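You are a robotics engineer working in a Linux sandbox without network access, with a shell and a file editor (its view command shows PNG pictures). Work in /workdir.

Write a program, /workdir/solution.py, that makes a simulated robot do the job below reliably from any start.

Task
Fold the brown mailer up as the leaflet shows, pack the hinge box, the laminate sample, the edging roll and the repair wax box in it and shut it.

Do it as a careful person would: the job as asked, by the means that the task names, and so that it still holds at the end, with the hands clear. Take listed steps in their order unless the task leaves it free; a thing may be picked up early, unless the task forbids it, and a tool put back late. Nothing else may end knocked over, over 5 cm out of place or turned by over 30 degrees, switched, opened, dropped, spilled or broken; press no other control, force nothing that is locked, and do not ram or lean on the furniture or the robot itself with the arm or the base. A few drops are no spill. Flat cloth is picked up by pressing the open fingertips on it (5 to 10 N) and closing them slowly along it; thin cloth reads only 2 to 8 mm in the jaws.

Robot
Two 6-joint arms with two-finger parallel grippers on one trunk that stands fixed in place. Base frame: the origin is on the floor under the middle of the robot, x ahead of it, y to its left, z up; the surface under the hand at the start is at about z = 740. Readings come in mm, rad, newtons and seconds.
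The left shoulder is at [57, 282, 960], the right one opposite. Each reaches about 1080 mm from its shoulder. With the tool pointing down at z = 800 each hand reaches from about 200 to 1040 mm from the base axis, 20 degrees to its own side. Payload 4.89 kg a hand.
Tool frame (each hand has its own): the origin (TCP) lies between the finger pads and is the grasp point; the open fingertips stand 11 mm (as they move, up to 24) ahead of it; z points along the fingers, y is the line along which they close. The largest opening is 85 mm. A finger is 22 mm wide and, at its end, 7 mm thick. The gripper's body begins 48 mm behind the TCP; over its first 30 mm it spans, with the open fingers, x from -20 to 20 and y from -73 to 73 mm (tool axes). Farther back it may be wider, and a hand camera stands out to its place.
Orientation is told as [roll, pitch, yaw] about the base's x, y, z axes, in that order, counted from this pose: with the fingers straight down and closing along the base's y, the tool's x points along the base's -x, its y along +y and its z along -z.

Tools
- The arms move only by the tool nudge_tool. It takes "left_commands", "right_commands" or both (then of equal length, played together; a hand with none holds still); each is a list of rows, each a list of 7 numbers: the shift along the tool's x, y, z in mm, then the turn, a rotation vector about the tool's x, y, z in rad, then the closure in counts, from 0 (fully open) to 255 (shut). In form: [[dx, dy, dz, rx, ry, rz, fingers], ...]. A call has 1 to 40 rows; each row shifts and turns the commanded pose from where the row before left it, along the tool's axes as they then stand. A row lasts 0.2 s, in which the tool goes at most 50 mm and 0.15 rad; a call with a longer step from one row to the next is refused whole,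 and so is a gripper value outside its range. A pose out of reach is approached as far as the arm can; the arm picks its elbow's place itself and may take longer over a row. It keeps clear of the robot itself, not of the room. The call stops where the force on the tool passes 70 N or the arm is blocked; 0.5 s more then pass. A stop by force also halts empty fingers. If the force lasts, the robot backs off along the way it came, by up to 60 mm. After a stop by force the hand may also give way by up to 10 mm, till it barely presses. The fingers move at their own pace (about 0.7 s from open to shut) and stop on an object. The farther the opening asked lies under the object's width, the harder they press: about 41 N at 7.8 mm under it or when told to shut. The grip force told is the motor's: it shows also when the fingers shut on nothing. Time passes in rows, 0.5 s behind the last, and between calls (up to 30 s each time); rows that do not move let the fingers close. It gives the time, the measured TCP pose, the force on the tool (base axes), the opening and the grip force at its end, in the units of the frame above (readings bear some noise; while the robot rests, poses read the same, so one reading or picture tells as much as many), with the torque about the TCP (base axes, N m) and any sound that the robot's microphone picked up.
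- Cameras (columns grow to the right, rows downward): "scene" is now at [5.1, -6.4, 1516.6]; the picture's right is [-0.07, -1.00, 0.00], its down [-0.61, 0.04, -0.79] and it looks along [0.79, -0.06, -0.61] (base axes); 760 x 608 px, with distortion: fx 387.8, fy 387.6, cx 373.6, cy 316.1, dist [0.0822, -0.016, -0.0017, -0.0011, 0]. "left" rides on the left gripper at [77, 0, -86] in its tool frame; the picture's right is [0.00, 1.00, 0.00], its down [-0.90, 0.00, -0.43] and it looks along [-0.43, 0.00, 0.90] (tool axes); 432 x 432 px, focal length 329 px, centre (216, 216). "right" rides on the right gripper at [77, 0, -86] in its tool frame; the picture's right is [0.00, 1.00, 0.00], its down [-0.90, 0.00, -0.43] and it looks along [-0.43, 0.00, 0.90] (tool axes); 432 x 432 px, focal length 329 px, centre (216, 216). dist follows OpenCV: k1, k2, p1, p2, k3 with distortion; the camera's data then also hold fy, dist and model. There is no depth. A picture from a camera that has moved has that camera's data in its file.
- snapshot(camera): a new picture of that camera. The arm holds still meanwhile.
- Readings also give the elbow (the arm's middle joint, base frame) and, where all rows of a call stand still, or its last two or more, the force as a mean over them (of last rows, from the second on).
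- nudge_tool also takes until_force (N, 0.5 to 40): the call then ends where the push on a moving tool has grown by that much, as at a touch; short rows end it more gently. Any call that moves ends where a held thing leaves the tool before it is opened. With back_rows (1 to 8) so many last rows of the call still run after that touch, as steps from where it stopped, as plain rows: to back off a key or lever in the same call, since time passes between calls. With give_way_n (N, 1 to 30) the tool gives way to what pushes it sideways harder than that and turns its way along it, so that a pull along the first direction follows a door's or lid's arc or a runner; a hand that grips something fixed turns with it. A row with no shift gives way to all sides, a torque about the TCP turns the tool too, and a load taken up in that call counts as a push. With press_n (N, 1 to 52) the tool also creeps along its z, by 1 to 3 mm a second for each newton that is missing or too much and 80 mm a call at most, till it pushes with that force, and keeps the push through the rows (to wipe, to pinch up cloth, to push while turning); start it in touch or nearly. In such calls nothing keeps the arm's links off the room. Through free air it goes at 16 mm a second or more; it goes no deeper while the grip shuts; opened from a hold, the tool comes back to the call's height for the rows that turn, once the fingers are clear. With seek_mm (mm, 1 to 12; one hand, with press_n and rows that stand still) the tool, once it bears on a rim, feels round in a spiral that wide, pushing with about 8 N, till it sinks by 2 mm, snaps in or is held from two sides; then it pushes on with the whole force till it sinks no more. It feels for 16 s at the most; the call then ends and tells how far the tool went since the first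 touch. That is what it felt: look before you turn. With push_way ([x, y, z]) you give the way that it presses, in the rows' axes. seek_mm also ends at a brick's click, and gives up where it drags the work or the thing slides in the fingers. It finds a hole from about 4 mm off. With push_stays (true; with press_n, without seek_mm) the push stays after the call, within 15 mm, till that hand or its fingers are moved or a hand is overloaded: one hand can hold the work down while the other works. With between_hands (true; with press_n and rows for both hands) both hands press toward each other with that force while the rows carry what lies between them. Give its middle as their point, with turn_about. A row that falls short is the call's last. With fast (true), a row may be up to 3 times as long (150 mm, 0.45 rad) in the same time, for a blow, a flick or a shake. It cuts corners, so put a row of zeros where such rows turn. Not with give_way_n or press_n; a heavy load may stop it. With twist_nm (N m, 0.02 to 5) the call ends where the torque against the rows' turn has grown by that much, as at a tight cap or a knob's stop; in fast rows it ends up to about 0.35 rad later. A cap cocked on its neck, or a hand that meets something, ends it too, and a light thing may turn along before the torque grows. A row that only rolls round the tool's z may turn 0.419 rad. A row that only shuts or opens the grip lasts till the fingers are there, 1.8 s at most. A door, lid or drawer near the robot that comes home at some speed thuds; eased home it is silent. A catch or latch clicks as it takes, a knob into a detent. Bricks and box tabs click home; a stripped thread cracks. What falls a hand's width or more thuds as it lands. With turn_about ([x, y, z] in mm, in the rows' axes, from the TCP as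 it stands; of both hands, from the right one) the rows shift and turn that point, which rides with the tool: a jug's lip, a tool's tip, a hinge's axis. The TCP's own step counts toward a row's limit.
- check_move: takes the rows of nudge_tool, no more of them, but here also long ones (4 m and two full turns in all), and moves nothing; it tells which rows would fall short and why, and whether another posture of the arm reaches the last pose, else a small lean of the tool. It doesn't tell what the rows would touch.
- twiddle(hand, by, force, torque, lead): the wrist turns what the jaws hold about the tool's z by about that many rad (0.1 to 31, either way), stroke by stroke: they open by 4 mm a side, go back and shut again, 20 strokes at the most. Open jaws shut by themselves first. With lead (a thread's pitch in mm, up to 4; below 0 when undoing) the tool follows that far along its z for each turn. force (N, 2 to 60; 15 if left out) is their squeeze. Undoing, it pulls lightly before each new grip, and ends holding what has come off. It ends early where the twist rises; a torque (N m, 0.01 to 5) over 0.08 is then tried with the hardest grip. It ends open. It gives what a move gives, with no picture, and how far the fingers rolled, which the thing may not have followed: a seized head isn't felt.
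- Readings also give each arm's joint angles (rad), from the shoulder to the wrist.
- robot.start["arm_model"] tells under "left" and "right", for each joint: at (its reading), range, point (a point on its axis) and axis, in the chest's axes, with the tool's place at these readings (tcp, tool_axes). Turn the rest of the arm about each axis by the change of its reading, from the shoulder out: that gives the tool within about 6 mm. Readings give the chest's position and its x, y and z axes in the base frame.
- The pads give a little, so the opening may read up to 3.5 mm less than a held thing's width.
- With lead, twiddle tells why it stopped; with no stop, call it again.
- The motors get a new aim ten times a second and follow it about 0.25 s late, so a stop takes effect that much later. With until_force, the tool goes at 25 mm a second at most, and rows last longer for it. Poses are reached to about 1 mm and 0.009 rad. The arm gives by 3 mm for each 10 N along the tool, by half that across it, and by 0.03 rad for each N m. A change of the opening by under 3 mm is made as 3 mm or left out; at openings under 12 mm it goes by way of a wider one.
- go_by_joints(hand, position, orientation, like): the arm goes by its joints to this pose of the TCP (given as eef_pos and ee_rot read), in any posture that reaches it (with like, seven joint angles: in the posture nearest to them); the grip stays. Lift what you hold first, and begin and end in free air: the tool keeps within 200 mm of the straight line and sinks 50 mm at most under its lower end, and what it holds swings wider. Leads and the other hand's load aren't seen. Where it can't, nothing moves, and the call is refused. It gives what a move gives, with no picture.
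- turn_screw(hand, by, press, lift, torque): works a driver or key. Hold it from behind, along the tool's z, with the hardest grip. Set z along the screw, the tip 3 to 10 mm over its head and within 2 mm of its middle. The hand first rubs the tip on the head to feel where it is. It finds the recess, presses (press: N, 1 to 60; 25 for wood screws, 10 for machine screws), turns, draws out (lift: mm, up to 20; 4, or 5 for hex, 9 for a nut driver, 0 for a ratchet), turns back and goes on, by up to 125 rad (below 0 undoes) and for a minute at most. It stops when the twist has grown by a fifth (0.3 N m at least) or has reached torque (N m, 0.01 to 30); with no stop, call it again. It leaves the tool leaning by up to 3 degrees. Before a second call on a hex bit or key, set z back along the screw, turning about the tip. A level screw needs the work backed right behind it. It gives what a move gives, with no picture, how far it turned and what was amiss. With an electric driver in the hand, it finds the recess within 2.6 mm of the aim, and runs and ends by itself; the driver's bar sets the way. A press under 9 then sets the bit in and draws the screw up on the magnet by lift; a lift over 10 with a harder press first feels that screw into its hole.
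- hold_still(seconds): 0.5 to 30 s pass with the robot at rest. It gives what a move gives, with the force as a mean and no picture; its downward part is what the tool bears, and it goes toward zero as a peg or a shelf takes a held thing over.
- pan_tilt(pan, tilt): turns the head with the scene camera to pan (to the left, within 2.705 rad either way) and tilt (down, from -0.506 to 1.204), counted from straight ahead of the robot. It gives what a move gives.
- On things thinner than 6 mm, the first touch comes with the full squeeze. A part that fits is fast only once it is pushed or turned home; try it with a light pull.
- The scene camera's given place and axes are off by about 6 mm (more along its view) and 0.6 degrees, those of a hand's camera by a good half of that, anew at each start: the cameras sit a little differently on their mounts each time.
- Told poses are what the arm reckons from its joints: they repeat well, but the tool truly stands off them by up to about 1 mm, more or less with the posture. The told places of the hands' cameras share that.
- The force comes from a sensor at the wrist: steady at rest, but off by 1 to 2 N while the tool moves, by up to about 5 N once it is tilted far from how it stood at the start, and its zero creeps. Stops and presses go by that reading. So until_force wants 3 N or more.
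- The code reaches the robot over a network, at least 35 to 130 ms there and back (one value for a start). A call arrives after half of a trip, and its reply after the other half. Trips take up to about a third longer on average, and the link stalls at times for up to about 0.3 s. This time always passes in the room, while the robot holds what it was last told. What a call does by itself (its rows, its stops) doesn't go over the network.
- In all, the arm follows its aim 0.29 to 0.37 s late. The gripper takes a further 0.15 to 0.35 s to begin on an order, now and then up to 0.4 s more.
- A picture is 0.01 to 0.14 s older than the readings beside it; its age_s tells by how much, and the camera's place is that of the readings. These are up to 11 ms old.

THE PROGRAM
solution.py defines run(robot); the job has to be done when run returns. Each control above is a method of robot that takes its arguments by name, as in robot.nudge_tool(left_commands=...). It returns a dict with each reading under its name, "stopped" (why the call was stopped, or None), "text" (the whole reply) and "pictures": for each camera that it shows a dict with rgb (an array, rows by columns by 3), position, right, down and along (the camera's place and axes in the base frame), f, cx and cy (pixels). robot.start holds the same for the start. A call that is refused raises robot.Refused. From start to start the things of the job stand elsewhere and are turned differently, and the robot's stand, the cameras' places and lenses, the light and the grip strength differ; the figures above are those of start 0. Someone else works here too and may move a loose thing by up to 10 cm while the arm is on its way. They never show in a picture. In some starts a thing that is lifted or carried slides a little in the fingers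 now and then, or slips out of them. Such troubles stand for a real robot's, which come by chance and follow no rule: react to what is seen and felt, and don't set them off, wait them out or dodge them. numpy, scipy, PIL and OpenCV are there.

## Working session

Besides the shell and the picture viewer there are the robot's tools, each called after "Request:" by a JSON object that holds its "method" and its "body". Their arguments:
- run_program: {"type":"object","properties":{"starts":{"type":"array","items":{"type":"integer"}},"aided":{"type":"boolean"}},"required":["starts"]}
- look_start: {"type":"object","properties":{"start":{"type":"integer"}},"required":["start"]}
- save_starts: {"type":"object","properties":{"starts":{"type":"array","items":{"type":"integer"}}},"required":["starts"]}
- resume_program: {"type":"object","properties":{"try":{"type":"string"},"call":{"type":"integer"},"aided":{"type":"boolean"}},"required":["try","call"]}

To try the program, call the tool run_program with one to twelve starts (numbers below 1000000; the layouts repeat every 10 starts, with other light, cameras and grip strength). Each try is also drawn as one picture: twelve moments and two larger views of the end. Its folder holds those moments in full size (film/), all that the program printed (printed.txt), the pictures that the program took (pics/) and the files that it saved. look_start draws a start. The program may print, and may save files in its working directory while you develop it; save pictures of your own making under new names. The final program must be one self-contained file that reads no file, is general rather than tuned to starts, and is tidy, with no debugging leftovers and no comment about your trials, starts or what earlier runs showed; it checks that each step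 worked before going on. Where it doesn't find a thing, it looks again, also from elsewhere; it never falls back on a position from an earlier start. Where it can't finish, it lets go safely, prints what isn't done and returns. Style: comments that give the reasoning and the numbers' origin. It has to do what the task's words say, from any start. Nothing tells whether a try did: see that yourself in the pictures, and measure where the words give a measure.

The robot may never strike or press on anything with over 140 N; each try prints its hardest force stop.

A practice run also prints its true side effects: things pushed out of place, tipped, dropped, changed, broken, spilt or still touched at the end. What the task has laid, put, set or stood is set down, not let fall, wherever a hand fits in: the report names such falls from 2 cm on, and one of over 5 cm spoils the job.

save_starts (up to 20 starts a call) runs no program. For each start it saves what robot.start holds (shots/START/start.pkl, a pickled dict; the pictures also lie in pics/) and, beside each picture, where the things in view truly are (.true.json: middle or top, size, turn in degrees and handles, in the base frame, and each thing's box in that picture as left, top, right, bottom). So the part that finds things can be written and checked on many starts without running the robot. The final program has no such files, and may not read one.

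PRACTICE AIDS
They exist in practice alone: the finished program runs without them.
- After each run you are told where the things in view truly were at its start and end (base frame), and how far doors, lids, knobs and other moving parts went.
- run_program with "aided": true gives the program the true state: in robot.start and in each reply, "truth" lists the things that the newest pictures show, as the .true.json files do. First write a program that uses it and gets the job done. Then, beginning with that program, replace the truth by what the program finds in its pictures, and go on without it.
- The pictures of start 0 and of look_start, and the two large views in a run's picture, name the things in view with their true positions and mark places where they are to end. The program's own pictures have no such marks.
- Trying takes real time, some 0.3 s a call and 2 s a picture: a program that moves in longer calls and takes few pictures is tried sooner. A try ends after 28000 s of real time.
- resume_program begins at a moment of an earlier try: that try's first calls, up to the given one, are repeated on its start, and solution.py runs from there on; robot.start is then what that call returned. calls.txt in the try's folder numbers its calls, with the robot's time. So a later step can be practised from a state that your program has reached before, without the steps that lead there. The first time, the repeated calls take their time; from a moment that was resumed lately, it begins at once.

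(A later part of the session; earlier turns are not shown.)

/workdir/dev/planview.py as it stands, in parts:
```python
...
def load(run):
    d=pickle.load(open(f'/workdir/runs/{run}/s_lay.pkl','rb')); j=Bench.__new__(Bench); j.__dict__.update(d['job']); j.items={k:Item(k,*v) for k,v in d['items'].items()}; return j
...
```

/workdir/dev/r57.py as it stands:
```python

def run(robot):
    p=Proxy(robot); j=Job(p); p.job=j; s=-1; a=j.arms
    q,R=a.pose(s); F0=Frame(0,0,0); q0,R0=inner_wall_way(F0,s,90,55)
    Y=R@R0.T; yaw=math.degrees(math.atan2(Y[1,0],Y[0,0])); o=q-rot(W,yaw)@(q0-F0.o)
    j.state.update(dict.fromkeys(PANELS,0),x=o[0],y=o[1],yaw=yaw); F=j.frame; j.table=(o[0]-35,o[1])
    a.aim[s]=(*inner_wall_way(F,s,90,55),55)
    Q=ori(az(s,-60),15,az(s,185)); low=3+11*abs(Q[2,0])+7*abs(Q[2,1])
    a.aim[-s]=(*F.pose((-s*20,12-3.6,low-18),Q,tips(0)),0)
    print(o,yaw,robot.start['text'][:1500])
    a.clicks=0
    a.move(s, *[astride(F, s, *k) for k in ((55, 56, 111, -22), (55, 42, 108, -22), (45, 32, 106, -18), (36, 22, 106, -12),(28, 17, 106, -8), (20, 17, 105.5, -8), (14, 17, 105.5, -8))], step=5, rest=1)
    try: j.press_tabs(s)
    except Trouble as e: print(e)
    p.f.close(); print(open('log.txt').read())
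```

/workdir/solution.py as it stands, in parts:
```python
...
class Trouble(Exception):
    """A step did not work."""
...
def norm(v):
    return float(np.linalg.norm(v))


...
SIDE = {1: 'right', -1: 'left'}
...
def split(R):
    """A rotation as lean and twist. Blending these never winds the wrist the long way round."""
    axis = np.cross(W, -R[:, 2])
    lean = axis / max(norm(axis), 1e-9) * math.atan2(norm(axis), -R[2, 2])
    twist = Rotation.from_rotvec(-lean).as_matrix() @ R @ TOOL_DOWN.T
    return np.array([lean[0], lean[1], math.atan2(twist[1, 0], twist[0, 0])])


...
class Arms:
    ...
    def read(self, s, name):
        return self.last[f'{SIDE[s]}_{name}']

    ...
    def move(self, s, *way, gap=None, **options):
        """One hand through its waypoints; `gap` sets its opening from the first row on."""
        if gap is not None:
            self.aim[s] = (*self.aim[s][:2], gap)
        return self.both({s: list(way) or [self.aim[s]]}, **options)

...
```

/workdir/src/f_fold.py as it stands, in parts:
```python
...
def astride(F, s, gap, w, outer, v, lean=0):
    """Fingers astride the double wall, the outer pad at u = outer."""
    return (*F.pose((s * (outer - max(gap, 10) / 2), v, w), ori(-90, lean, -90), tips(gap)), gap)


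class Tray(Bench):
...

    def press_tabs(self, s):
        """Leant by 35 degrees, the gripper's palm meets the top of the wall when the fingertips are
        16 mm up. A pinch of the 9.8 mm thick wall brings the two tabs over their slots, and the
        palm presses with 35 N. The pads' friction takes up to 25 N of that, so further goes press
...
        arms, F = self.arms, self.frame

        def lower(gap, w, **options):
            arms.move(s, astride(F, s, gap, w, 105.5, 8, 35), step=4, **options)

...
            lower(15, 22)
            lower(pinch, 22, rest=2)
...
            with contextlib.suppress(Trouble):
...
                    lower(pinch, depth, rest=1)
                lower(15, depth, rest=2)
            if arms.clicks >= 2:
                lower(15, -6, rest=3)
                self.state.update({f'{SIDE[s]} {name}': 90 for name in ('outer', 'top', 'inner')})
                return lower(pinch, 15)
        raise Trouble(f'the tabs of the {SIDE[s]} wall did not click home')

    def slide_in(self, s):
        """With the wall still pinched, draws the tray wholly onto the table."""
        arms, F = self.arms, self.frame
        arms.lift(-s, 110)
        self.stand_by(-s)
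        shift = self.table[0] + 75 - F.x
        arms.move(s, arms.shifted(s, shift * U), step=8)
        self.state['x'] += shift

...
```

```bash
cd /workdir && python3 - <<'E'
p='src/f_fold.py'; s=open(p).read()
old=s[s.index('    def press_tabs(self, s):'):s.index('    def slide_in(self, s):')]
new='''    def press_tabs(self, s):
        """Leant by 35 degrees, the gripper's palm meets the top of the wall when the fingertips are
        16 mm up. A pinch of the 9.8 mm thick wall brings the two tabs over their slots, and the
        palm presses with 35 N. The pads' friction takes up to 25 N of that, so further goes press
        harder, at 2.3 N a mm; tabs that are still jammed then drop as the fingers open."""
        arms, F = self.arms, self.frame

        def lower(gap, w, **options):
            arms.move(s, astride(F, s, gap, w, 105.5, 8, 35), step=4, **options)

        for pinch, force in ((8.5, 35), (6.5, 56), (5, 63), (8.5, 63), (5, 63)):
            lower(15, 22)
            lower(pinch, 22, rest=2)
            lower(pinch, -2, rest=1)
            depth = -2 - np.clip((force - arms.force(s)[2]) / 2.3, 0, 15)
            # The jolt as the tabs drop can pass the 70 N at which the arm stops; that is no fault.
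            with contextlib.suppress(Trouble):
                if arms.clicks < 2:
                    lower(pinch, depth, rest=1)
                lower(15, depth, rest=2)
            if arms.clicks >= 2:
                lower(15, -6, rest=3)
                self.state.update({f'{SIDE[s]} {name}': 90 for name in ('outer', 'top', 'inner')})
                return lower(pinch, 15)
        raise Trouble(f'the tabs of the {SIDE[s]} wall did not click home')

'''
open(p,'w').write(s.replace(old,new))
E
python3 - <<'E'
import json,glob,numpy as np
for n in (54,55,56,63):
    o=[]
    for f in sorted(glob.glob(f'/workdir/runs/064_start{n}/pics/*.json')):
        if 'scene' in f or 'true' in f: continue
        d=json.load(open(f)); x=-0.9*np.array(d['down'])-0.43*np.array(d['along']); z=-0.43*np.array(d['down'])+0.9*np.array(d['along'])
        if abs(np.degrees(np.arccos(-z[2]/np.linalg.norm(z)))-20)<1.5 and abs(x[2])<0.05: o.append(f"{f.split('/')[-1][:5]}:{(np.degrees(np.arctan2(x[1],x[0]))+360)%360-180:.1f}")
    print(n,*o)
E
cat src/*.py dev/hooks.py dev/r57.py > solution.py
```

```text
54 100_r:0.8 105_r:0.7 115_r:0.7 124_r:0.9 133_r:0.7 142_l:1.0 151_l:1.6 160_l:1.6 170_l:1.5 193_l:1.9 201_r:1.4 233_r:1.2 397_r:1.2 413_r:5.1 423_l:5.6 439_l:5.8 450_l:5.8 461_l:5.8
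55 099_r:0.8 104_r:0.8 114_r:0.6 123_r:0.6 132_r:0.4 141_l:0.7 150_l:1.1 159_l:1.2 169_l:1.3 197_l:1.4 205_r:0.9 235_r:0.1 379_r:0.5 395_r:0.4 405_l:-0.0 421_l:0.3 432_l:-0.0 443_l:0.1
56 124_r:0.2 129_r:0.1 139_r:0.2 148_r:0.2 157_r:0.0 165_l:0.0 174_l:0.6 183_l:0.6 193_l:0.6 225_l:0.6 233_r:0.1 263_r:-0.3 381_r:0.4 397_r:0.3 407_l:0.2 423_l:0.2 434_l:0.2 445_l:0.2
63 106_r:0.5 111_r:0.5 121_r:0.9 130_r:0.7 139_r:0.7 148_l:0.9 157_l:1.0 166_l:1.0 176_l:0.7 201_l:0.7 209_r:0.9 239_r:1.0 384_r:2.7 400_r:2.7 410_l:2.4 426_l:2.2 435_r:2.3 446_r:2.8 457_r:2.7
```

Request:
{"method": "resume_program", "body": {"try": "064_start57", "call": 134}}

```text
start 57: the program ran to its end; ended at 300 s after 21 calls; force stops 1, the hardest at 83 N; side effects: spares mailer is still touched; spares mailer left side is still touched; spares mailer left roll is still touched; spares mailer left inner is still touched; picture: runs/066_start57/film.png
truly, at the start (base frame, mm): brown mailer middle [734.0, 18.0, 741.0], turned -83.0 degrees; hinge box middle [859.0, 376.0, 749.0], turned -54.0 degrees; brown mailer inside top [738.0, 19.0, 743.0], turned -83.0 degrees; laminate sample middle [687.0, -276.0, 749.0], turned 160.0 degrees; edging roll middle [808.0, -338.0, 749.0], turned 38.0 degrees; repair wax box middle [718.0, 317.0, 748.0], turned -7.0 degrees; brown mailer right front ear middle [656.0, -121.0, 741.0], turned to -0.0 degrees (shut 90.0, open 0.0); brown mailer right inner wall middle [758.0, -185.0, 741.0], turned to 0.0 degrees (shut 90.0, open 0.0); brown mailer right wall top middle [754.0, -151.0, 741.0], turned to 0.0 degrees (shut 90.0, open 0.0); brown mailer left inner wall middle [710.0, 221.0, 741.0], turned to 0.0 degrees (shut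 90.0, open 0.0); brown mailer right outer wall middle [750.0, -116.0, 741.0], turned to 0.0 degrees (shut 90.0, open 0.0); brown mailer left wall top middle [714.0, 187.0, 741.0], turned to 0.0 degrees (shut 90.0, open 0.0); brown mailer left outer wall middle [718.0, 152.0, 741.0], turned to 0.0 degrees (shut 90.0, open 0.0); brown mailer left front ear middle [625.0, 135.0, 741.0], turned to -0.0 degrees (shut 90.0, open 0.0); brown mailer left back ear middle [812.0, 157.0, 741.0], turned to 0.0 degrees (shut 90.0, open 0.0); brown mailer front wall middle [639.0, 7.0, 741.0], turned to 0.0 degrees (shut 90.0, open 0.0)
truly, at the end (base frame, mm): brown mailer middle [613.0, 25.0, 741.0], turned -88.0 degrees; hinge box middle [859.0, 376.0, 749.0], turned -54.0 degrees; brown mailer inside top [617.0, 25.0, 743.0], turned -88.0 degrees; laminate sample middle [687.0, -276.0, 749.0], turned 160.0 degrees; repair wax box middle [718.0, 317.0, 748.0], turned -7.0 degrees; brown mailer left inner wall middle [610.0, 121.0, 773.0], turned to 85.8 degrees (shut 90.0, open 0.0); brown mailer left outer wall middle [610.0, 128.0, 773.0], turned to 89.6 degrees (shut 90.0, open 0.0); brown mailer left front ear middle [575.0, 124.0, 771.0], turned to 89.6 degrees (shut 90.0, open 0.0); brown mailer left wall top middle [610.0, 125.0, 804.0], turned to 94.6 degrees (shut 90.0, open 0.0); brown mailer back wall middle [677.0, 27.0, 773.0], turned to 90.9 degrees (shut 90.0, open 0.0); brown mailer right back ear middle [651.0, -76.0, 771.0], turned to 86.3 degrees (shut 90.0, open 0.0); brown mailer front wall middle [550.0, 23.0, 773.0], turned to 91.1 degrees (shut 90.0, open 0.0); brown mailer right front ear middle [582.0, -78.0, 771.0], turned to 87.5 degrees (shut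 90.0, open 0.0); brown mailer right outer wall middle [617.0, -110.0, 742.0], turned to 0.0 degrees (shut 90.0, open 0.0); brown mailer lid middle [698.0, 27.0, 863.0], turned to -21.3 degrees (shut 90.0, open 0.0); brown mailer left lid wing middle [694.0, 143.0, 864.0], turned to 1.4 degrees (shut 90.0, open 0.0)
truly, parts that move: brown mailer right front ear turns from 90 (shut) to 0 (open) degrees: -0 at the start, -0 to 87.5 on the way, 87.5 at the end; brown mailer right inner wall turns from 90 (shut) to 0 (open) degrees: 0 at the start, 0 to 0 on the way, 0 at the end; brown mailer right wall top turns from 90 (shut) to 0 (open) degrees: 0 at the start, 0 to 0 on the way, 0 at the end; brown mailer left inner wall turns from 90 (shut) to 0 (open) degrees: 0 at the start, 0 to 111.9 on the way, 85.8 at the end; brown mailer right outer wall turns from 90 (shut) to 0 (open) degrees: 0 at the start, 0 to 0 on the way, 0 at the end; brown mailer left wall top turns from 90 (shut) to 0 (open) degrees: 0 at the start, 0 to 94.6 on the way, 94.6 at the end; brown mailer left outer wall turns from 90 (shut) to 0 (open) degrees: 0 at the start, 0 to 90.4 on the way, 89.6 at the end; brown mailer left front ear turns from 90 (shut) to 0 (open) degrees: -0 at the start, -0 to 90 on the way, 89.6 at the end
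[613.56128247  23.87314072 739.17572265] -88.10958305068807 t: 263.7
left_eef_pos: [588.7, 110.2, 825.0]
left_ee_rot: [-0.002, -0.003, 0.033]
left_wrist_force: [0.3, 0.4, 3.5]
left_wrist_torque: [-0.04, -0.09, 0.05]
left_finger_gap: 55.1
left_grip_force: 0.3
left_joint angles: [0.309, 0.511, 0.0, 1.799, 2.314, 1.569, 0.342]
left_elbow: [255.9, 349.9, 1330.8]
right_eef_pos: [625.3, -5.6, 766.4]
right_ee_rot: [0.255, 0.089, -0.478]
right_wrist_force: [0.7, -2.5, 34.5]
right_wrist_torque: [0.12, -0.27, -0.01]
right_finger_gap: 0.0
right_grip_force: 16.1
right_joint angles: [0.358, 0.728, 0.0, 1.681, 2.541, 1.335, 0.862]
right_elbow: [321.8, -315.0, 1277.0]
left joints allow a turn about the tool's z of: [3.316, -2.618]
chest position: [-0.6, -0.2, 960.1]
chest axes: [[1.0, 0.0, 0.0008], [0.0, 1.0, 0.0], [-0.0008, 0.0, 1.0]]
head pan, tilt: [0.01, 0.785]
1 run:1856 L[-98,-9,15]F[3,-1,0]g14/3 R[24,12,3]F[3,1,34] 
2 lower:1318 L[-98,-1,17]F[1,0,0]g14/2  TEXT ['stopped in row 3 (left hand): the held thing left the tool; the commanded pose is now the measured one']
3 lower:1318 R[23,12,3]F[12,-4,34] 
4 lower:1318 L[-98,7,23]F[-1,-2,0]g14/2 R[23,13,3]F[12,-3,34] 
5 lower:1318 L[-100,8,22]F[-1,0,1]g10/8 R[23,13,3]F[12,-3,34] 
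6 lower:1318 L[-100,7,14]F[-4,-2,40]g10/4 R[23,13,3]F[11,-1,32] 
7 lower:1318 L[-100,7,14]F[-4,-2,40]g10/4 R[23,13,3]F[11,-1,32] 
8 lower:1318 L[-99,6,13]F[-11,-1,38]g15/0 R[23,13,3]F[11,-1,32] 
9 lower:1318 L[-98,8,22]F[-1,1,0]g15/0 R[23,13,3]F[11,-3,34] 
10 lower:1318 L[-100,8,22]F[0,3,2]g10/8 R[23,13,3]F[11,-3,34] 
11 lower:1318 L[-100,7,15]F[-4,0,41]g10/8 R[23,13,3]F[11,-1,32] 
12 lower:1318 L[-100,7,14]F[-6,-2,54]g10/8 R[23,13,3]F[11,0,31] 
13 lower:1318 L[-99,6,13]F[-15,-1,54]g15/0 R[23,13,3]F[11,0,32] 
14 lower:1318 L[-98,8,22]F[-1,0,0]g15/0 R[23,13,3]F[13,-4,35] 
15 lower:1318 L[-100,8,21]F[-1,3,1]g10/12 R[23,13,3]F[12,-5,36] 
16 lower:1318 L[-100,8,15]F[-5,0,40]g10/11 R[23,13,3]F[12,-3,34] 
17 lower:1318 L[-100,8,14]F[-7,0,63]g10/12 R[23,13,3]F[12,-2,33] 
18 lower:1318 L[-99,8,11]F[-1,0,6]g15/0 R[23,14,4]F[2,-3,8]  TEXT ['heard: click,click','stopped in row 3 (left hand): the force on the tool passed its limit at 83 N (the readings are from after the ']
19 lower:1318 L[-99,8,12]F[0,3,7]g15/0 R[23,14,3]F[13,0,36] 
20 lower:1318 L[-98,9,11]F[-4,6,48]g15/0 R[23,14,3]F[12,2,34] 
21 lower:1318 L[-101,9,12]F[2,8,1]g10/13 R[22,14,3]F[12,0,36]
```

```bash
cd /workdir && python3 - <<'E'
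import glob,re,itertools
for d in sorted(glob.glob('runs/06[24]_start*')):
    L=[l.split() for l in open(d+'/calls.txt') if l[0].isdigit()]
    g=[(k,list(v)) for k,v in itertools.groupby(L,key=lambda l:l[3]=='snapshot')]
    o=[]
    for i,(k,v) in enumerate(g):
        if not k and len(v)>=12 and i>1 and len(g[i-1][1])==2 and 5<=len(g[i-2][1])<=8:
            t=[float(x[1]) for x in [g[i-1][1][-1]]+v]; dt=[b-a for a,b in zip(t,t[1:])]
            if 3.3<dt[0]<4.4 and dt[1]>1.5: o.append(len(v))
    print(d[5:],o[:2],end='; ')
E
echo; for f in runs/05[0-9]_start*/log.txt runs/06[01]_start*/log.txt; do awk -v f=$f '/ lower:/ && /L\[-(9|10)/ {h="L"} / lower:/ && /R\[(9|10)/ {h="R"} / lower:/ && /g1[45]\/0/ && !/click/ && /liw=1|riw=1/ {m[h]++} END{if(m["L"]+m["R"]>1) print f, m["L"], m["R"]}' $f; done
```

```text
062_start40 [14, 18]; 062_start41 [12, 20]; 062_start42 [14, 16]; 062_start43 [16, 16]; 062_start44 [14, 16]; 062_start45 [14, 16]; 062_start46 [14, 18]; 062_start47 [12, 16]; 062_start48 [12, 18]; 062_start49 [16, 16]; 064_start41 [12, 18]; 064_start50 [12, 18]; 064_start51 [12, 16]; 064_start52 [18, 16]; 064_start53 [16, 16]; 064_start54 [12, 18]; 064_start55 [16, 16]; 064_start56 [20, 16]; 064_start57 [18]; 064_start58 [14, 16]; 064_start59 [14, 16]; 064_start63 [14, 16]; 
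runs/053_start2/log.txt 1 2
runs/055_start20/log.txt 5 
runs/055_start25/log.txt 4 
```

```bash
cd /workdir && python3 - <<'E'
import glob,re,itertools
for d in sorted(glob.glob('runs/06[24]_start*')):
    L=[l.split() for l in open(d+'/calls.txt') if l[0].isdigit()]
    g=[(k,list(v)) for k,v in itertools.groupby(L,key=lambda l:l[3]=='snapshot')]
    o=[]
    for i,(k,v) in enumerate(g):
        if not k and len(v)>=12 and i>1 and len(g[i-1][1])==2 and 5<=len(g[i-2][1])<=8:
            t=[float(x[1]) for x in [g[i-1][1][-1]]+v]; dt=[round(b-a,1) for a,b in zip(t,t[1:])]
            if 3.3<dt[0]<4.4 and dt[1]>1.5: o.append(dt)
    for k,dt in enumerate(o[:2]):
        if len(dt)>=16+4*k: print(d[5:],'LR'[k],*dt)
E
grep -h " lower:" runs/055_start20/log.txt runs/053_start2/log.txt | sed 's/R\[2[0-9][^ ]* //; s/L\[-2[0-9][^ ]* //; s/bw=.*lfe=[0-9]* //' | cut -c1-125 | grep -v "^[0-9]* lower:[0-9]* |" | head -48
```

```text
062_start41 R 3.9 4.6 2.6 1.3 2.1 1.4 1.9 1.3 2.7 2.0 1.7 2.6 1.3 2.3 1.9 1.7 1.3 1.8 1.4 2.1
062_start43 L 4.0 3.9 1.8 1.3 1.6 1.3 2.3 1.4 1.5 1.4 1.6 2.8 1.3 1.0 1.3 2.2
062_start49 L 4.0 4.0 1.7 1.3 1.6 3.2 1.0 1.4 3.1 1.4 1.5 2.6 1.4 1.0 1.4 2.1
064_start52 L 4.0 3.9 2.5 1.4 0.9 1.4 2.1 1.4 2.0 1.3 2.8 1.4 1.8 2.6 2.6 1.1 1.4 2.1
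064_start53 L 3.9 3.9 1.8 1.3 1.5 1.3 1.8 1.3 1.9 1.3 1.5 2.7 1.3 0.9 1.3 2.1
064_start55 L 3.9 3.9 2.6 2.1 2.5 1.3 2.0 1.3 1.5 1.3 1.6 2.8 1.8 0.9 1.3 2.1
064_start56 L 4.0 4.0 1.3 1.0 1.9 2.2 1.4 3.2 2.0 1.3 2.0 1.3 2.8 1.3 1.7 2.7 1.3 1.0 1.3 2.2
064_start57 L 3.8 4.0 1.7 1.2 1.5 2.0 2.1 1.2 1.9 1.3 2.6 1.0 1.3 2.9 0.9 1.6 1.3 1.7
157 lower:1273 L[-98,8,21]F[-1,-3,0]g14/3 | [0,0,1]y-1 liw=108 low=90 lwt=66 rbe=86 rfe=88
158 lower:1273 L[-101,9,21]F[0,-1,0]g10/3 | [0,0,1]y-1 liw=113 low=90 lwt=67 rbe=86 rfe=88
159 lower:1273 L[-100,8,14]F[-5,-5,38]g10/4 | [0,0,1]y-1 liw=110 low=90 lwt=69 rbe=86 rfe=88
160 lower:1273 L[-99,8,13]F[-10,-3,38]g14/0 | [0,0,1]y-1 liw=108 low=90 lwt=70 rbe=86 rfe=88
161 lower:1273 L[-98,9,21]F[1,0,-1]g15/0 | [0,0,1]y-1 liw=110 low=90 lwt=69 rbe=86 rfe=88
162 lower:1273 L[-101,8,21]F[0,-2,0]g9/13 | [0,0,1]y-1 liw=114 low=90 lwt=66 rbe=86 rfe=88
163 lower:1273 L[-101,9,15]F[-3,-3,39]g10/12 | [0,0,1]y-1 liw=112 low=90 lwt=68 rbe=86 rfe=88
164 lower:1273 L[-99,8,13]F[-12,-5,38]g15/0 | [0,0,1]y-1 liw=110 low=90 lwt=69 rbe=86 rfe=88
165 lower:1273 L[-98,9,21]F[2,0,-3]g15/2 | [0,0,1]y-1 liw=108 low=90 lwt=66 rbe=86 rfe=88
166 lower:1273 L[-100,9,21]F[1,-1,0]g10/2 | [0,1,1]y-1 liw=115 low=90 lwt=65 rbe=86 rfe=88 TEXT ['stopped in row 3 (left hand
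168 lower:1273 L[-100,8,22]F[1,0,-2]g10/2 | [0,1,1]y-1 liw=115 low=90 lwt=65 rbe=86 rfe=88
169 lower:1273 L[-100,7,14]F[-4,-5,36]g10/4 | [0,1,1]y-1 liw=111 low=90 lwt=68 rbe=86 rfe=88
170 lower:1273 L[-99,6,13]F[-9,-3,35]g15/0 | [0,1,1]y-1 liw=110 low=90 lwt=69 rbe=86 rfe=88
171 lower:1273 L[-98,7,22]F[1,1,-2]g15/2 | [0,1,1]y-1 liw=109 low=90 lwt=64 rbe=86 rfe=88
172 lower:1273 L[-100,7,22]F[-1,0,-1]g9/15 | [0,1,1]y-1 liw=116 low=90 lwt=64 rbe=86 rfe=88
173 lower:1273 L[-100,8,15]F[-6,-3,37]g10/14 | [0,0,1]y-1 liw=112 low=90 lwt=68 rbe=86 rfe=88
174 lower:1273 L[-99,6,13]F[-10,-3,36]g14/0 | [0,0,1]y-1 liw=110 low=90 lwt=69 rbe=86 rfe=88
192 lower:1273 L[-99,0,16]F[0,-1,1]g15/0 | [-1,1,1]y-1 liw=107 low=90 lwt=67 l=-20 rbe=89 rfe=88 TEXT ['stopped in row 3 (lef
194 lower:1273 L[-98,7,22]F[-3,-4,2]g16/3 | [-2,1,1]y-1 liw=108 low=90 lwt=65 l=-20 rbe=89 rfe=88
195 lower:1273 L[-101,7,22]F[-3,-4,2]g9/13 | [-2,1,1]y-1 liw=115 low=90 lwt=65 l=-20 rbe=89 rfe=88
196 lower:1273 L[-101,8,15]F[-7,-4,37]g10/14 | [-2,1,1]y-1 liw=111 low=90 lwt=69 l=-20 rbe=89 rfe=88
197 lower:1273 L[-99,7,11]F[-11,-6,33]g15/0 | [-2,1,1]y-1 liw=86 low=90 lwt=94 l=-20 rbe=89 rfe=88 TEXT ['heard: click,click'
198 lower:1273 L[-99,7,11]F[-9,-5,39]g15/1 | [-2,1,1]y-1 liw=86 low=90 lwt=94 l=-20 rbe=89 rfe=88
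199 lower:1273 L[-101,8,15]F[-3,0,2]g10/18 | [-2,1,1]y-1 liw=88 low=90 lwt=93 l=-20 rbe=89 rfe=88
227 lower:1273 L[-19,11,4]F[-1,-1,4] R[99,8,20]F[-1,0,-1]g14/0 | [0,0,1]y1 bw=88 fw=91 liw=88 low=90 lwt=92 rbe=90 rfe=90 riw
228 lower:1273 L[-19,11,3]F[-1,-1,33] | [0,0,1]y1 bw=88 fw=91 liw=88 low=90 lwt=92 rbe=90 rfe=90 riw=101 row=90 rwt=78
229 lower:1273 L[-19,11,3]F[1,0,34] R[98,8,22]F[-1,1,-2]g14/0 | [0,0,1]y1 bw=88 fw=91 liw=88 low=90 lwt=92 rbe=90 rfe=90 riw=
230 lower:1273 L[-19,11,3]F[0,0,33] R[100,8,23]F[-4,0,-1]g10/21 | [0,0,1]y1 bw=88 fw=91 liw=88 low=90 lwt=92 rbe=90 rfe=90 ri
231 lower:1273 L[-19,11,3]F[1,2,33] R[100,9,14]F[0,-2,33]g10/21 | [0,0,1]y1 bw=89 fw=91 liw=88 low=90 lwt=92 rbe=90 rfe=90 ri
232 lower:1273 L[-19,11,3]F[1,2,33] R[99,7,11]F[3,-4,30]g14/0 | [0,0,1]y1 bw=89 fw=91 liw=88 low=90 lwt=92 rbe=90 rfe=90 riw=
233 lower:1273 L[-19,11,3]F[1,2,32] R[99,7,11]F[5,-3,38]g14/0 | [0,0,1]y1 bw=89 fw=91 liw=88 low=90 lwt=92 rbe=90 rfe=90 riw=
234 lower:1273 L[-19,11,3]F[1,0,34] R[100,7,15]F[-3,1,-2]g10/5 | [0,0,1]y1 bw=89 fw=91 liw=88 low=90 lwt=92 rbe=90 rfe=90 riw
```

```bash
cd /workdir && sed -i 's/((8.5, 35), (6.5, 56), (5, 63), (8.5, 63), (5, 63))/((8.5, 35), (6.5, 56), (5, 63), (8.5, 66), (5, 66))/' src/f_fold.py && ./mk final && cp solution.py keep/final_v3.py && diff keep/final_v2.py solution.py
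```

```text
1314c1314
<         with 58 N; tabs that are still jammed then drop as the fingers open."""
---
>         harder, at 2.3 N a mm; tabs that are still jammed then drop as the fingers open."""
1320c1320
<         for pinch, depth in ((8.5, -2), (6.5, -14), (5, -14), (8.5, -14), (5, -14)):
---
>         for pinch, force in ((8.5, 35), (6.5, 56), (5, 63), (8.5, 66), (5, 66)):
1323,1324c1323,1329
<             lower(pinch, depth, rest=1)
<             lower(15, depth, rest=2)
---
>             lower(pinch, -2, rest=1)
>             depth = -2 - np.clip((force - arms.force(s)[2]) / 2.3, 0, 15)
>             # The jolt as the tabs drop can pass the 70 N at which the arm stops; that is no fault.
>             with contextlib.suppress(Trouble):
>                 if arms.clicks < 2:
>                     lower(pinch, depth, rest=1)
>                 lower(15, depth, rest=2)
```

Request:
{"method": "run_program", "body": {"starts": [57,60,61,62,64,65,66,67,68,69,73]}}

```text
start 57: the program ran to its end; ended at 738 s after 413 calls; force stops 0; side effects: none; picture: runs/067_start57/film.png
truly, at the start (base frame, mm): brown mailer middle [734.0, 18.0, 741.0], turned -83.0 degrees; hinge box middle [859.0, 376.0, 749.0], turned -54.0 degrees; brown mailer inside top [738.0, 19.0, 743.0], turned -83.0 degrees; laminate sample middle [687.0, -276.0, 749.0], turned 160.0 degrees; edging roll middle [808.0, -338.0, 749.0], turned 38.0 degrees; repair wax box middle [718.0, 317.0, 748.0], turned -7.0 degrees; brown mailer right front ear middle [656.0, -121.0, 741.0], turned to -0.0 degrees (shut 90.0, open 0.0); brown mailer right inner wall middle [758.0, -185.0, 741.0], turned to 0.0 degrees (shut 90.0, open 0.0); brown mailer right wall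 top middle [754.0, -151.0, 741.0], turned to 0.0 degrees (shut 90.0, open 0.0); brown mailer left inner wall middle [710.0, 221.0, 741.0], turned to 0.0 degrees (shut 90.0, open 0.0); brown mailer right outer wall middle [750.0, -116.0, 741.0], turned to 0.0 degrees (shut 90.0, open 0.0); brown mailer left wall top middle [714.0, 187.0, 741.0], turned to 0.0 degrees (shut 90.0, open 0.0); brown mailer left outer wall middle [718.0, 152.0, 741.0], turned to 0.0 degrees (shut 90.0, open 0.0); brown mailer left front ear middle [625.0, 135.0, 741.0], turned to -0.0 degrees (shut 90.0, open 0.0); brown mailer left back ear middle [812.0, 157.0, 741.0], turned to 0.0 degrees (shut 90.0, open 0.0); brown mailer front wall middle [639.0, 7.0, 741.0], turned to 0.0 degrees (shut 90.0, open 0.0)
truly, at the end (base frame, mm): brown mailer left wall top middle [654.0, 124.0, 804.0], turned to 91.5 degrees (shut 90.0, open 0.0); brown mailer right wall top middle [658.0, -77.0, 804.0], turned to 91.7 degrees (shut 90.0, open 0.0); brown mailer left outer wall middle [654.0, 127.0, 773.0], turned to 89.6 degrees (shut 90.0, open 0.0); brown mailer right outer wall middle [658.0, -80.0, 773.0], turned to 89.6 degrees (shut 90.0, open 0.0); brown mailer left lid wing middle [654.0, 115.0, 779.0], turned to 91.9 degrees (shut 90.0, open 0.0); brown mailer left inner wall middle [654.0, 120.0, 773.0], turned to 87.8 degrees (shut 90.0, open 0.0); brown mailer right lid wing middle [658.0, -68.0, 779.0], turned to 91.0 degrees (shut 90.0, open 0.0); brown mailer right inner wall middle [658.0, -73.0, 773.0], turned to 87.6 degrees (shut 90.0, open 0.0); brown mailer lid middle [657.0, 23.0, 802.0], turned to 91.2 degrees (shut 90.0, open 0.0); brown mailer tuck flap middle [595.0,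 22.0, 772.0], turned to 88.4 degrees (shut 90.0, open 0.0); brown mailer front wall middle [592.0, 22.0, 773.0], turned to 89.4 degrees (shut 90.0, open 0.0); brown mailer back wall middle [720.0, 25.0, 773.0], turned to 90.9 degrees (shut 90.0, open 0.0)
truly, parts that move: brown mailer right front ear turns from 90 (shut) to 0 (open) degrees: -0 at the start, -76.6 to 158.3 on the way, 89.6 at the end; brown mailer right inner wall turns from 90 (shut) to 0 (open) degrees: 0 at the start, 0 to 104.1 on the way, 87.6 at the end; brown mailer right wall top turns from 90 (shut) to 0 (open) degrees: 0 at the start, 0 to 94 on the way, 91.7 at the end; brown mailer left inner wall turns from 90 (shut) to 0 (open) degrees: 0 at the start, 0 to 111 on the way, 87.8 at the end; brown mailer right outer wall turns from 90 (shut) to 0 (open) degrees: 0 at the start, 0 to 90.4 on the way, 89.6 at the end; brown mailer left wall top turns from 90 (shut) to 0 (open) degrees: 0 at the start, 0 to 93.9 on the way, 91.5 at the end; brown mailer left outer wall turns from 90 (shut) to 0 (open) degrees: 0 at the start, 0 to 90.4 on the way, 89.6 at the end; brown mailer left front ear turns from 90 (shut) to 0 (open) degrees: -0 at the start, -78.9 to 159 on the way, 89.6 at the end
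The repair wax box slipped out of the fingers.
The mailer is folded, packed and shut.

start 60: the program ran to its end; ended at 303 s after 167 calls; force stops 0; side effects: none; picture: runs/067_start60/film.png
truly, at the start (base frame, mm): brown mailer middle [732.0, -31.0, 741.0], turned -113.0 degrees; hinge box middle [770.0, 417.0, 749.0], turned -20.0 degrees; brown mailer inside top [736.0, -32.0, 743.0], turned -113.0 degrees; laminate sample middle [858.0, -321.0, 749.0], turned 146.0 degrees; edging roll middle [678.0, -456.0, 749.0], turned -45.0 degrees; repair wax box middle [623.0, 159.0, 748.0], turned -150.0 degrees; brown mailer left front ear middle [696.0, 124.0, 741.0], turned to -0.0 degrees (shut 90.0, open 0.0); brown mailer left inner wall middle [813.0, 157.0, 741.0], turned to 0.0 degrees (shut 90.0, open 0.0); brown mailer left wall top middle [799.0, 125.0, 741.0], turned to 0.0 degrees (shut 90.0, open 0.0); brown mailer left outer wall middle [785.0, 93.0, 741.0], turned to 0.0 degrees (shut 90.0, open 0.0); brown mailer front wall middle [645.0, 7.0, 741.0], turned to 0.0 degrees (shut 90.0, open 0.0); brown mailer right inner wall middle [651.0, -218.0, 741.0], turned to 0.0 degrees (shut 90.0, open 0.0); brown mailer left back ear middle [869.0, 50.0, 741.0], turned to 0.0 degrees (shut 90.0, open 0.0); brown mailer right wall top middle [665.0, -187.0, 741.0], turned to 0.0 degrees (shut 90.0, open 0.0); brown mailer right front ear middle [595.0, -112.0, 741.0], turned to -0.0 degrees (shut 90.0, open 0.0); brown mailer right outer wall middle [679.0, -155.0, 741.0], turned to 0.0 degrees (shut 90.0, open 0.0)
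truly, at the end (base frame, mm): brown mailer middle [611.0, -25.0, 741.0], turned -89.0 degrees; hinge box middle [770.0, 417.0, 749.0], turned -20.0 degrees; brown mailer inside top [615.0, -25.0, 743.0], turned -89.0 degrees; laminate sample middle [858.0, -321.0, 749.0], turned 146.0 degrees; edging roll middle [678.0, -456.0, 749.0], turned -45.0 degrees; repair wax box middle [696.0, 281.0, 748.0], turned -150.0 degrees; brown mailer lid middle [723.0, -24.0, 854.0], turned to -25.3 degrees (shut 90.0, open 0.0); brown mailer right lid wing middle [715.0, -136.0, 862.0], turned to 31.3 degrees (shut 90.0, open 0.0); brown mailer tuck flap middle [776.0, -23.0, 928.0], turned to -0.0 degrees (shut 90.0, open 0.0); brown mailer back wall middle [681.0, -24.0, 773.0], turned to 79.6 degrees (shut 90.0, open 0.0); brown mailer right back ear middle [654.0, -126.0, 776.0], turned to 87.8 degrees (shut 90.0, open 0.0); brown mailer right front ear middle [573.0, -127.0, 775.0], turned to 87.1 degrees (shut 90.0, open 0.0); brown mailer front wall middle [543.0, -26.0, 772.0], turned to 82.5 degrees (shut 90.0, open 0.0); brown mailer left lid wing middle [722.0, 92.0, 855.0], turned to 0.0 degrees (shut 90.0, open 0.0); brown mailer left inner wall middle [609.0, 179.0, 742.0], turned to -0.0 degrees (shut 90.0, open 0.0); brown mailer left wall top middle [609.0, 145.0, 742.0], turned to 0.0 degrees (shut 90.0, open 0.0)
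truly, parts that move: brown mailer left front ear turns from 90 (shut) to 0 (open) degrees: -0 at the start, -78.9 to 158.7 on the way, 92.3 at the end; brown mailer left inner wall turns from 90 (shut) to 0 (open) degrees: 0 at the start, 0 to 0 on the way, -0 at the end; brown mailer left wall top turns from 90 (shut) to 0 (open) degrees: 0 at the start, 0 to 0 on the way, 0 at the end; brown mailer left outer wall turns from 90 (shut) to 0 (open) degrees: 0 at the start, 0 to 0.1 on the way, 0 at the end; brown mailer front wall turns from 90 (shut) to 0 (open) degrees: 0 at the start, -1.9 to 161.7 on the way, 82.5 at the end; brown mailer right inner wall turns from 90 (shut) to 0 (open) degrees: 0 at the start, 0 to 0 on the way, 0 at the end; brown mailer left back ear turns from 90 (shut) to 0 (open) degrees: 0 at the start, -78.9 to 156.2 on the way, 87.8 at the end; brown mailer right wall top turns from 90 (shut) to 0 (open) degrees: 0 at the start, 0 to 0.1 on the way, 0 at the end
Trying again: the panel "left front ear" stands at only -45 degrees.
Trying again: the panel "left front ear" stands at only -45 degrees.
Stopped: the panel "left front ear" stands at only -45 degrees. Not done: fold the left front ear; set the long walls upright; lock the left side wall; hold the tray with the left hand; bend the right wing out of the way; lock the right side wall; pack the first thing; pack the second thing; pack the third thing; pack the fourth thing; fold the right wing; fold the left wing; fold the tuck flap; lower the lid; tuck the flap in and shut the lid

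start 61: the program ran to its end; ended at 909 s after 516 calls; force stops 0; side effects: none; picture: runs/067_start61/film.png
truly, at the start (base frame, mm): brown mailer middle [753.0, -91.0, 741.0], turned -112.0 degrees; hinge box middle [892.0, 211.0, 749.0], turned 38.0 degrees; brown mailer inside top [757.0, -93.0, 743.0], turned -112.0 degrees; laminate sample middle [969.0, -405.0, 749.0], turned -93.0 degrees; edging roll middle [825.0, -462.0, 749.0], turned -170.0 degrees; repair wax box middle [750.0, 348.0, 748.0], turned 64.0 degrees; brown mailer left front ear middle [714.0, 63.0, 741.0], turned to -0.0 degrees (shut 90.0, open 0.0); door middle [0.0, -722.0, 999.0], turned to 0.0 degrees (shut 0.0, open 100.0); brown mailer front wall middle [665.0, -56.0, 741.0], turned to 0.0 degrees (shut 90.0, open 0.0); brown mailer left inner wall middle [829.0, 98.0, 741.0], turned to 0.0 degrees (shut 90.0, open 0.0); brown mailer left wall top middle [817.0, 66.0, 741.0], turned to 0.0 degrees (shut 90.0, open 0.0); brown mailer left outer wall middle [804.0, 34.0, 741.0], turned to 0.0 degrees (shut 90.0, open 0.0); brown mailer right front ear middle [618.0, -176.0, 741.0], turned to -0.0 degrees (shut 90.0, open 0.0); brown mailer left back ear middle [889.0, -7.0, 741.0], turned to 0.0 degrees (shut 90.0, open 0.0)
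truly, at the end (base frame, mm): brown mailer middle [704.0, -80.0, 741.0], turned -90.0 degrees; hinge box middle [739.0, -40.0, 752.0], turned -90.0 degrees; brown mailer inside top [708.0, -80.0, 743.0], turned -90.0 degrees; laminate sample middle [738.0, -127.0, 752.0], turned -90.0 degrees; edging roll middle [686.0, -115.0, 752.0], turned -161.0 degrees; repair wax box middle [682.0, -34.0, 751.0], turned 91.0 degrees; brown mailer left wall top middle [704.0, 20.0, 804.0], turned to 91.0 degrees (shut 90.0, open 0.0); brown mailer right wall top middle [705.0, -180.0, 804.0], turned to 91.7 degrees (shut 90.0, open 0.0); brown mailer left outer wall middle [704.0, 24.0, 773.0], turned to 89.6 degrees (shut 90.0, open 0.0); brown mailer right outer wall middle [705.0, -183.0, 773.0], turned to 89.6 degrees (shut 90.0, open 0.0); brown mailer left inner wall middle [704.0, 17.0, 773.0], turned to 88.4 degrees (shut 90.0, open 0.0); brown mailer left lid wing middle [704.0, 11.0, 779.0], turned to 93.8 degrees (shut 90.0, open 0.0); brown mailer right lid wing middle [705.0, -171.0, 779.0], turned to 90.8 degrees (shut 90.0, open 0.0); brown mailer right inner wall middle [705.0, -176.0, 773.0], turned to 87.6 degrees (shut 90.0, open 0.0); brown mailer lid middle [705.0, -80.0, 802.0], turned to 91.3 degrees (shut 90.0, open 0.0); brown mailer tuck flap middle [643.0, -80.0, 772.0], turned to 88.3 degrees (shut 90.0, open 0.0)
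truly, parts that move: brown mailer left front ear turns from 90 (shut) to 0 (open) degrees: -0 at the start, -78.9 to 158.7 on the way, 89.6 at the end; door turns from 0 (shut) to 100 (open) degrees: 0 at the start, 0 to 0 on the way, 0 at the end; brown mailer front wall turns from 90 (shut) to 0 (open) degrees: 0 at the start, -2 to 161.6 on the way, 89.5 at the end; brown mailer left inner wall turns from 90 (shut) to 0 (open) degrees: 0 at the start, 0 to 112.5 on the way, 88.4 at the end; brown mailer left wall top turns from 90 (shut) to 0 (open) degrees: 0 at the start, 0 to 93.2 on the way, 91 at the end; brown mailer left outer wall turns from 90 (shut) to 0 (open) degrees: 0 at the start, 0 to 90.5 on the way, 89.6 at the end; brown mailer right front ear turns from 90 (shut) to 0 (open) degrees: -0 at the start, -76 to 158.6 on the way, 89.6 at the end; brown mailer left back ear turns from 90 (shut) to 0 (open) degrees: 0 at the start, -78.9 to 155.6 on the way, 89.6 at the end
The edging roll slipped out of the fingers.
The mailer is folded, packed and shut.

start 62: the program ran to its end; ended at 771 s after 418 calls; force stops 0; side effects: none; picture: runs/067_start62/film.png
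truly, at the start (base frame, mm): brown mailer middle [762.0, -21.0, 741.0], turned -123.0 degrees; hinge box middle [907.0, 308.0, 749.0], turned -68.0 degrees; brown mailer inside top [766.0, -23.0, 743.0], turned -123.0 degrees; laminate sample middle [806.0, -443.0, 749.0], turned -57.0 degrees; edging roll middle [721.0, -332.0, 749.0], turned -97.0 degrees; repair wax box middle [638.0, 191.0, 748.0], turned 31.0 degrees; brown mailer right inner wall middle [650.0, -191.0, 741.0], turned to 0.0 degrees (shut 90.0, open 0.0); brown mailer right wall top middle [669.0, -162.0, 741.0], turned to 0.0 degrees (shut 90.0, open 0.0); brown mailer right outer wall middle [688.0, -133.0, 741.0], turned to 0.0 degrees (shut 90.0, open 0.0); brown mailer right front ear middle [613.0, -76.0, 741.0], turned to -0.0 degrees (shut 90.0, open 0.0); brown mailer right back ear middle [770.0, -180.0, 741.0], turned to 0.0 degrees (shut 90.0, open 0.0); brown mailer left front ear middle [754.0, 139.0, 741.0], turned to -0.0 degrees (shut 90.0, open 0.0); brown mailer front wall middle [683.0, 32.0, 741.0], turned to 0.0 degrees (shut 90.0, open 0.0); brown mailer right lid wing middle [858.0, -222.0, 741.0], turned to 0.0 degrees (shut 90.0, open 0.0); brown mailer left wall top middle [856.0, 121.0, 741.0], turned to 0.0 degrees (shut 90.0, open 0.0); brown mailer left outer wall middle [837.0, 92.0, 741.0], turned to 0.0 degrees (shut 90.0, open 0.0)
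truly, at the end (base frame, mm): brown mailer middle [655.0, -24.0, 741.0], turned -88.0 degrees; hinge box middle [687.0, 17.0, 752.0], turned -88.0 degrees; brown mailer inside top [659.0, -24.0, 743.0], turned -88.0 degrees; laminate sample middle [693.0, -66.0, 752.0], turned 92.0 degrees; edging roll middle [635.0, -58.0, 752.0], turned -95.0 degrees; repair wax box middle [631.0, 21.0, 751.0], turned 93.0 degrees; brown mailer right wall top middle [658.0, -125.0, 804.0], turned to 92.7 degrees (shut 90.0, open 0.0); brown mailer left wall top middle [651.0, 76.0, 804.0], turned to 91.4 degrees (shut 90.0, open 0.0); brown mailer right outer wall middle [658.0, -128.0, 773.0], turned to 89.6 degrees (shut 90.0, open 0.0); brown mailer left outer wall middle [651.0, 79.0, 773.0], turned to 89.6 degrees (shut 90.0, open 0.0); brown mailer right inner wall middle [658.0, -121.0, 773.0], turned to 86.7 degrees (shut 90.0, open 0.0); brown mailer right lid wing middle [658.0, -115.0, 779.0], turned to 94.1 degrees (shut 90.0, open 0.0); brown mailer left lid wing middle [651.0, 67.0, 779.0], turned to 92.0 degrees (shut 90.0, open 0.0); brown mailer left inner wall middle [651.0, 72.0, 773.0], turned to 87.9 degrees (shut 90.0, open 0.0); brown mailer lid middle [655.0, -24.0, 802.0], turned to 91.1 degrees (shut 90.0, open 0.0); brown mailer tuck flap middle [593.0, -27.0, 772.0], turned to 88.5 degrees (shut 90.0, open 0.0)
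truly, parts that move: brown mailer right inner wall turns from 90 (shut) to 0 (open) degrees: 0 at the start, 0 to 101.1 on the way, 86.7 at the end; brown mailer right wall top turns from 90 (shut) to 0 (open) degrees: 0 at the start, 0 to 94 on the way, 92.7 at the end; brown mailer right outer wall turns from 90 (shut) to 0 (open) degrees: 0 at the start, 0 to 90.4 on the way, 89.6 at the end; brown mailer right front ear turns from 90 (shut) to 0 (open) degrees: -0 at the start, -76.8 to 159 on the way, 89.6 at the end; brown mailer right back ear turns from 90 (shut) to 0 (open) degrees: 0 at the start, -78.5 to 159.2 on the way, 89.6 at the end; brown mailer left front ear turns from 90 (shut) to 0 (open) degrees: -0 at the start, -78.9 to 159.5 on the way, 89.6 at the end; brown mailer front wall turns from 90 (shut) to 0 (open) degrees: 0 at the start, -1.8 to 161.9 on the way, 89.3 at the end; brown mailer right lid wing turns from 90 (shut) to 0 (open) degrees: 0 at the start, -17 to 162.6 on the way, 94.1 at the end
The mailer is folded, packed and shut.

start 64: the program ran to its end; ended at 825 s after 435 calls; force stops 0; side effects: none; picture: runs/067_start64/film.png
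truly, at the start (base frame, mm): brown mailer middle [745.0, 28.0, 741.0], turned -101.0 degrees; hinge box middle [750.0, 361.0, 749.0], turned -165.0 degrees; brown mailer inside top [749.0, 28.0, 743.0], turned -101.0 degrees; laminate sample middle [797.0, -330.0, 749.0], turned -84.0 degrees; edging roll middle [701.0, -380.0, 749.0], turned 41.0 degrees; repair wax box middle [930.0, 274.0, 748.0], turned 171.0 degrees; brown mailer right inner wall middle [706.0, -172.0, 741.0], turned to 0.0 degrees (shut 90.0, open 0.0); brown mailer right wall top middle [713.0, -138.0, 741.0], turned to 0.0 degrees (shut 90.0, open 0.0); brown mailer left front ear middle [678.0, 173.0, 741.0], turned to -0.0 degrees (shut 90.0, open 0.0); brown mailer right outer wall middle [719.0, -104.0, 741.0], turned to 0.0 degrees (shut 90.0, open 0.0); brown mailer right front ear middle [628.0, -80.0, 741.0], turned to -0.0 degrees (shut 90.0, open 0.0); brown mailer left wall top middle [778.0, 195.0, 741.0], turned to 0.0 degrees (shut 90.0, open 0.0); brown mailer left inner wall middle [784.0, 229.0, 741.0], turned to 0.0 degrees (shut 90.0, open 0.0); brown mailer left outer wall middle [771.0, 161.0, 741.0], turned to 0.0 degrees (shut 90.0, open 0.0); brown mailer right back ear middle [813.0, -116.0, 741.0], turned to 0.0 degrees (shut 90.0, open 0.0); brown mailer front wall middle [652.0, 47.0, 741.0], turned to 0.0 degrees (shut 90.0, open 0.0)
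truly, at the end (base frame, mm): brown mailer middle [706.0, 22.0, 741.0], turned -90.0 degrees; brown mailer left wall top middle [705.0, 123.0, 804.0], turned to 92.7 degrees (shut 90.0, open 0.0); brown mailer right wall top middle [707.0, -78.0, 804.0], turned to 91.7 degrees (shut 90.0, open 0.0); brown mailer left outer wall middle [705.0, 126.0, 773.0], turned to 89.6 degrees (shut 90.0, open 0.0); brown mailer right outer wall middle [707.0, -81.0, 773.0], turned to 89.6 degrees (shut 90.0, open 0.0); brown mailer left lid wing middle [705.0, 113.0, 779.0], turned to 92.9 degrees (shut 90.0, open 0.0); brown mailer left inner wall middle [705.0, 119.0, 773.0], turned to 86.6 degrees (shut 90.0, open 0.0); brown mailer right lid wing middle [707.0, -69.0, 779.0], turned to 92.0 degrees (shut 90.0, open 0.0); brown mailer right inner wall middle [707.0, -74.0, 773.0], turned to 87.6 degrees (shut 90.0, open 0.0); brown mailer lid middle [706.0, 22.0, 802.0], turned to 91.4 degrees (shut 90.0, open 0.0); brown mailer tuck flap middle [645.0, 22.0, 772.0], turned to 88.2 degrees (shut 90.0, open 0.0); brown mailer front wall middle [641.0, 22.0, 773.0], turned to 89.6 degrees (shut 90.0, open 0.0); brown mailer back wall middle [769.0, 23.0, 773.0], turned to 90.7 degrees (shut 90.0, open 0.0); leaflet middle [1100.0, 406.0, 873.0], turned -88.0 degrees
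truly, parts that move: brown mailer right inner wall turns from 90 (shut) to 0 (open) degrees: 0 at the start, 0 to 108.9 on the way, 87.6 at the end; brown mailer right wall top turns from 90 (shut) to 0 (open) degrees: 0 at the start, 0 to 94 on the way, 91.7 at the end; brown mailer left front ear turns from 90 (shut) to 0 (open) degrees: -0 at the start, -78.9 to 158.4 on the way, 89.6 at the end; brown mailer right outer wall turns from 90 (shut) to 0 (open) degrees: 0 at the start, 0 to 90.4 on the way, 89.6 at the end; brown mailer right front ear turns from 90 (shut) to 0 (open) degrees: -0 at the start, -76.1 to 158.8 on the way, 89.6 at the end; brown mailer left wall top turns from 90 (shut) to 0 (open) degrees: 0 at the start, 0 to 93.9 on the way, 92.7 at the end; brown mailer left inner wall turns from 90 (shut) to 0 (open) degrees: 0 at the start, 0 to 113.2 on the way, 86.6 at the end; brown mailer left outer wall turns from 90 (shut) to 0 (open) degrees: 0 at the start, 0 to 90.4 on the way, 89.6 at the end
The laminate sample slipped out of the fingers.
The mailer is folded, packed and shut.

start 65: the program ran to its end; ended at 745 s after 395 calls; force stops 0; side effects: none; picture: runs/067_start65/film.png
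truly, at the start (base frame, mm): brown mailer middle [734.0, -28.0, 741.0], turned -91.0 degrees; hinge box middle [767.0, 327.0, 749.0], turned 34.0 degrees; brown mailer inside top [738.0, -28.0, 743.0], turned -91.0 degrees; laminate sample middle [781.0, -321.0, 749.0], turned -92.0 degrees; edging roll middle [647.0, -285.0, 749.0], turned 45.0 degrees; repair wax box middle [648.0, 302.0, 748.0], turned -20.0 degrees; brown mailer right front ear middle [638.0, -156.0, 741.0], turned to -0.0 degrees (shut 90.0, open 0.0); brown mailer left front ear middle [641.0, 102.0, 741.0], turned to -0.0 degrees (shut 90.0, open 0.0); brown mailer left inner wall middle [736.0, 176.0, 741.0], turned to 0.0 degrees (shut 90.0, open 0.0); brown mailer left wall top middle [736.0, 142.0, 741.0], turned to 0.0 degrees (shut 90.0, open 0.0); brown mailer front wall middle [638.0, -27.0, 741.0], turned to 0.0 degrees (shut 90.0, open 0.0); brown mailer right wall top middle [732.0, -198.0, 741.0], turned to 0.0 degrees (shut 90.0, open 0.0); brown mailer left outer wall middle [735.0, 107.0, 741.0], turned to 0.0 degrees (shut 90.0, open 0.0); brown mailer right outer wall middle [732.0, -163.0, 741.0], turned to 0.0 degrees (shut 90.0, open 0.0); brown mailer right inner wall middle [731.0, -232.0, 741.0], turned to 0.0 degrees (shut 90.0, open 0.0)
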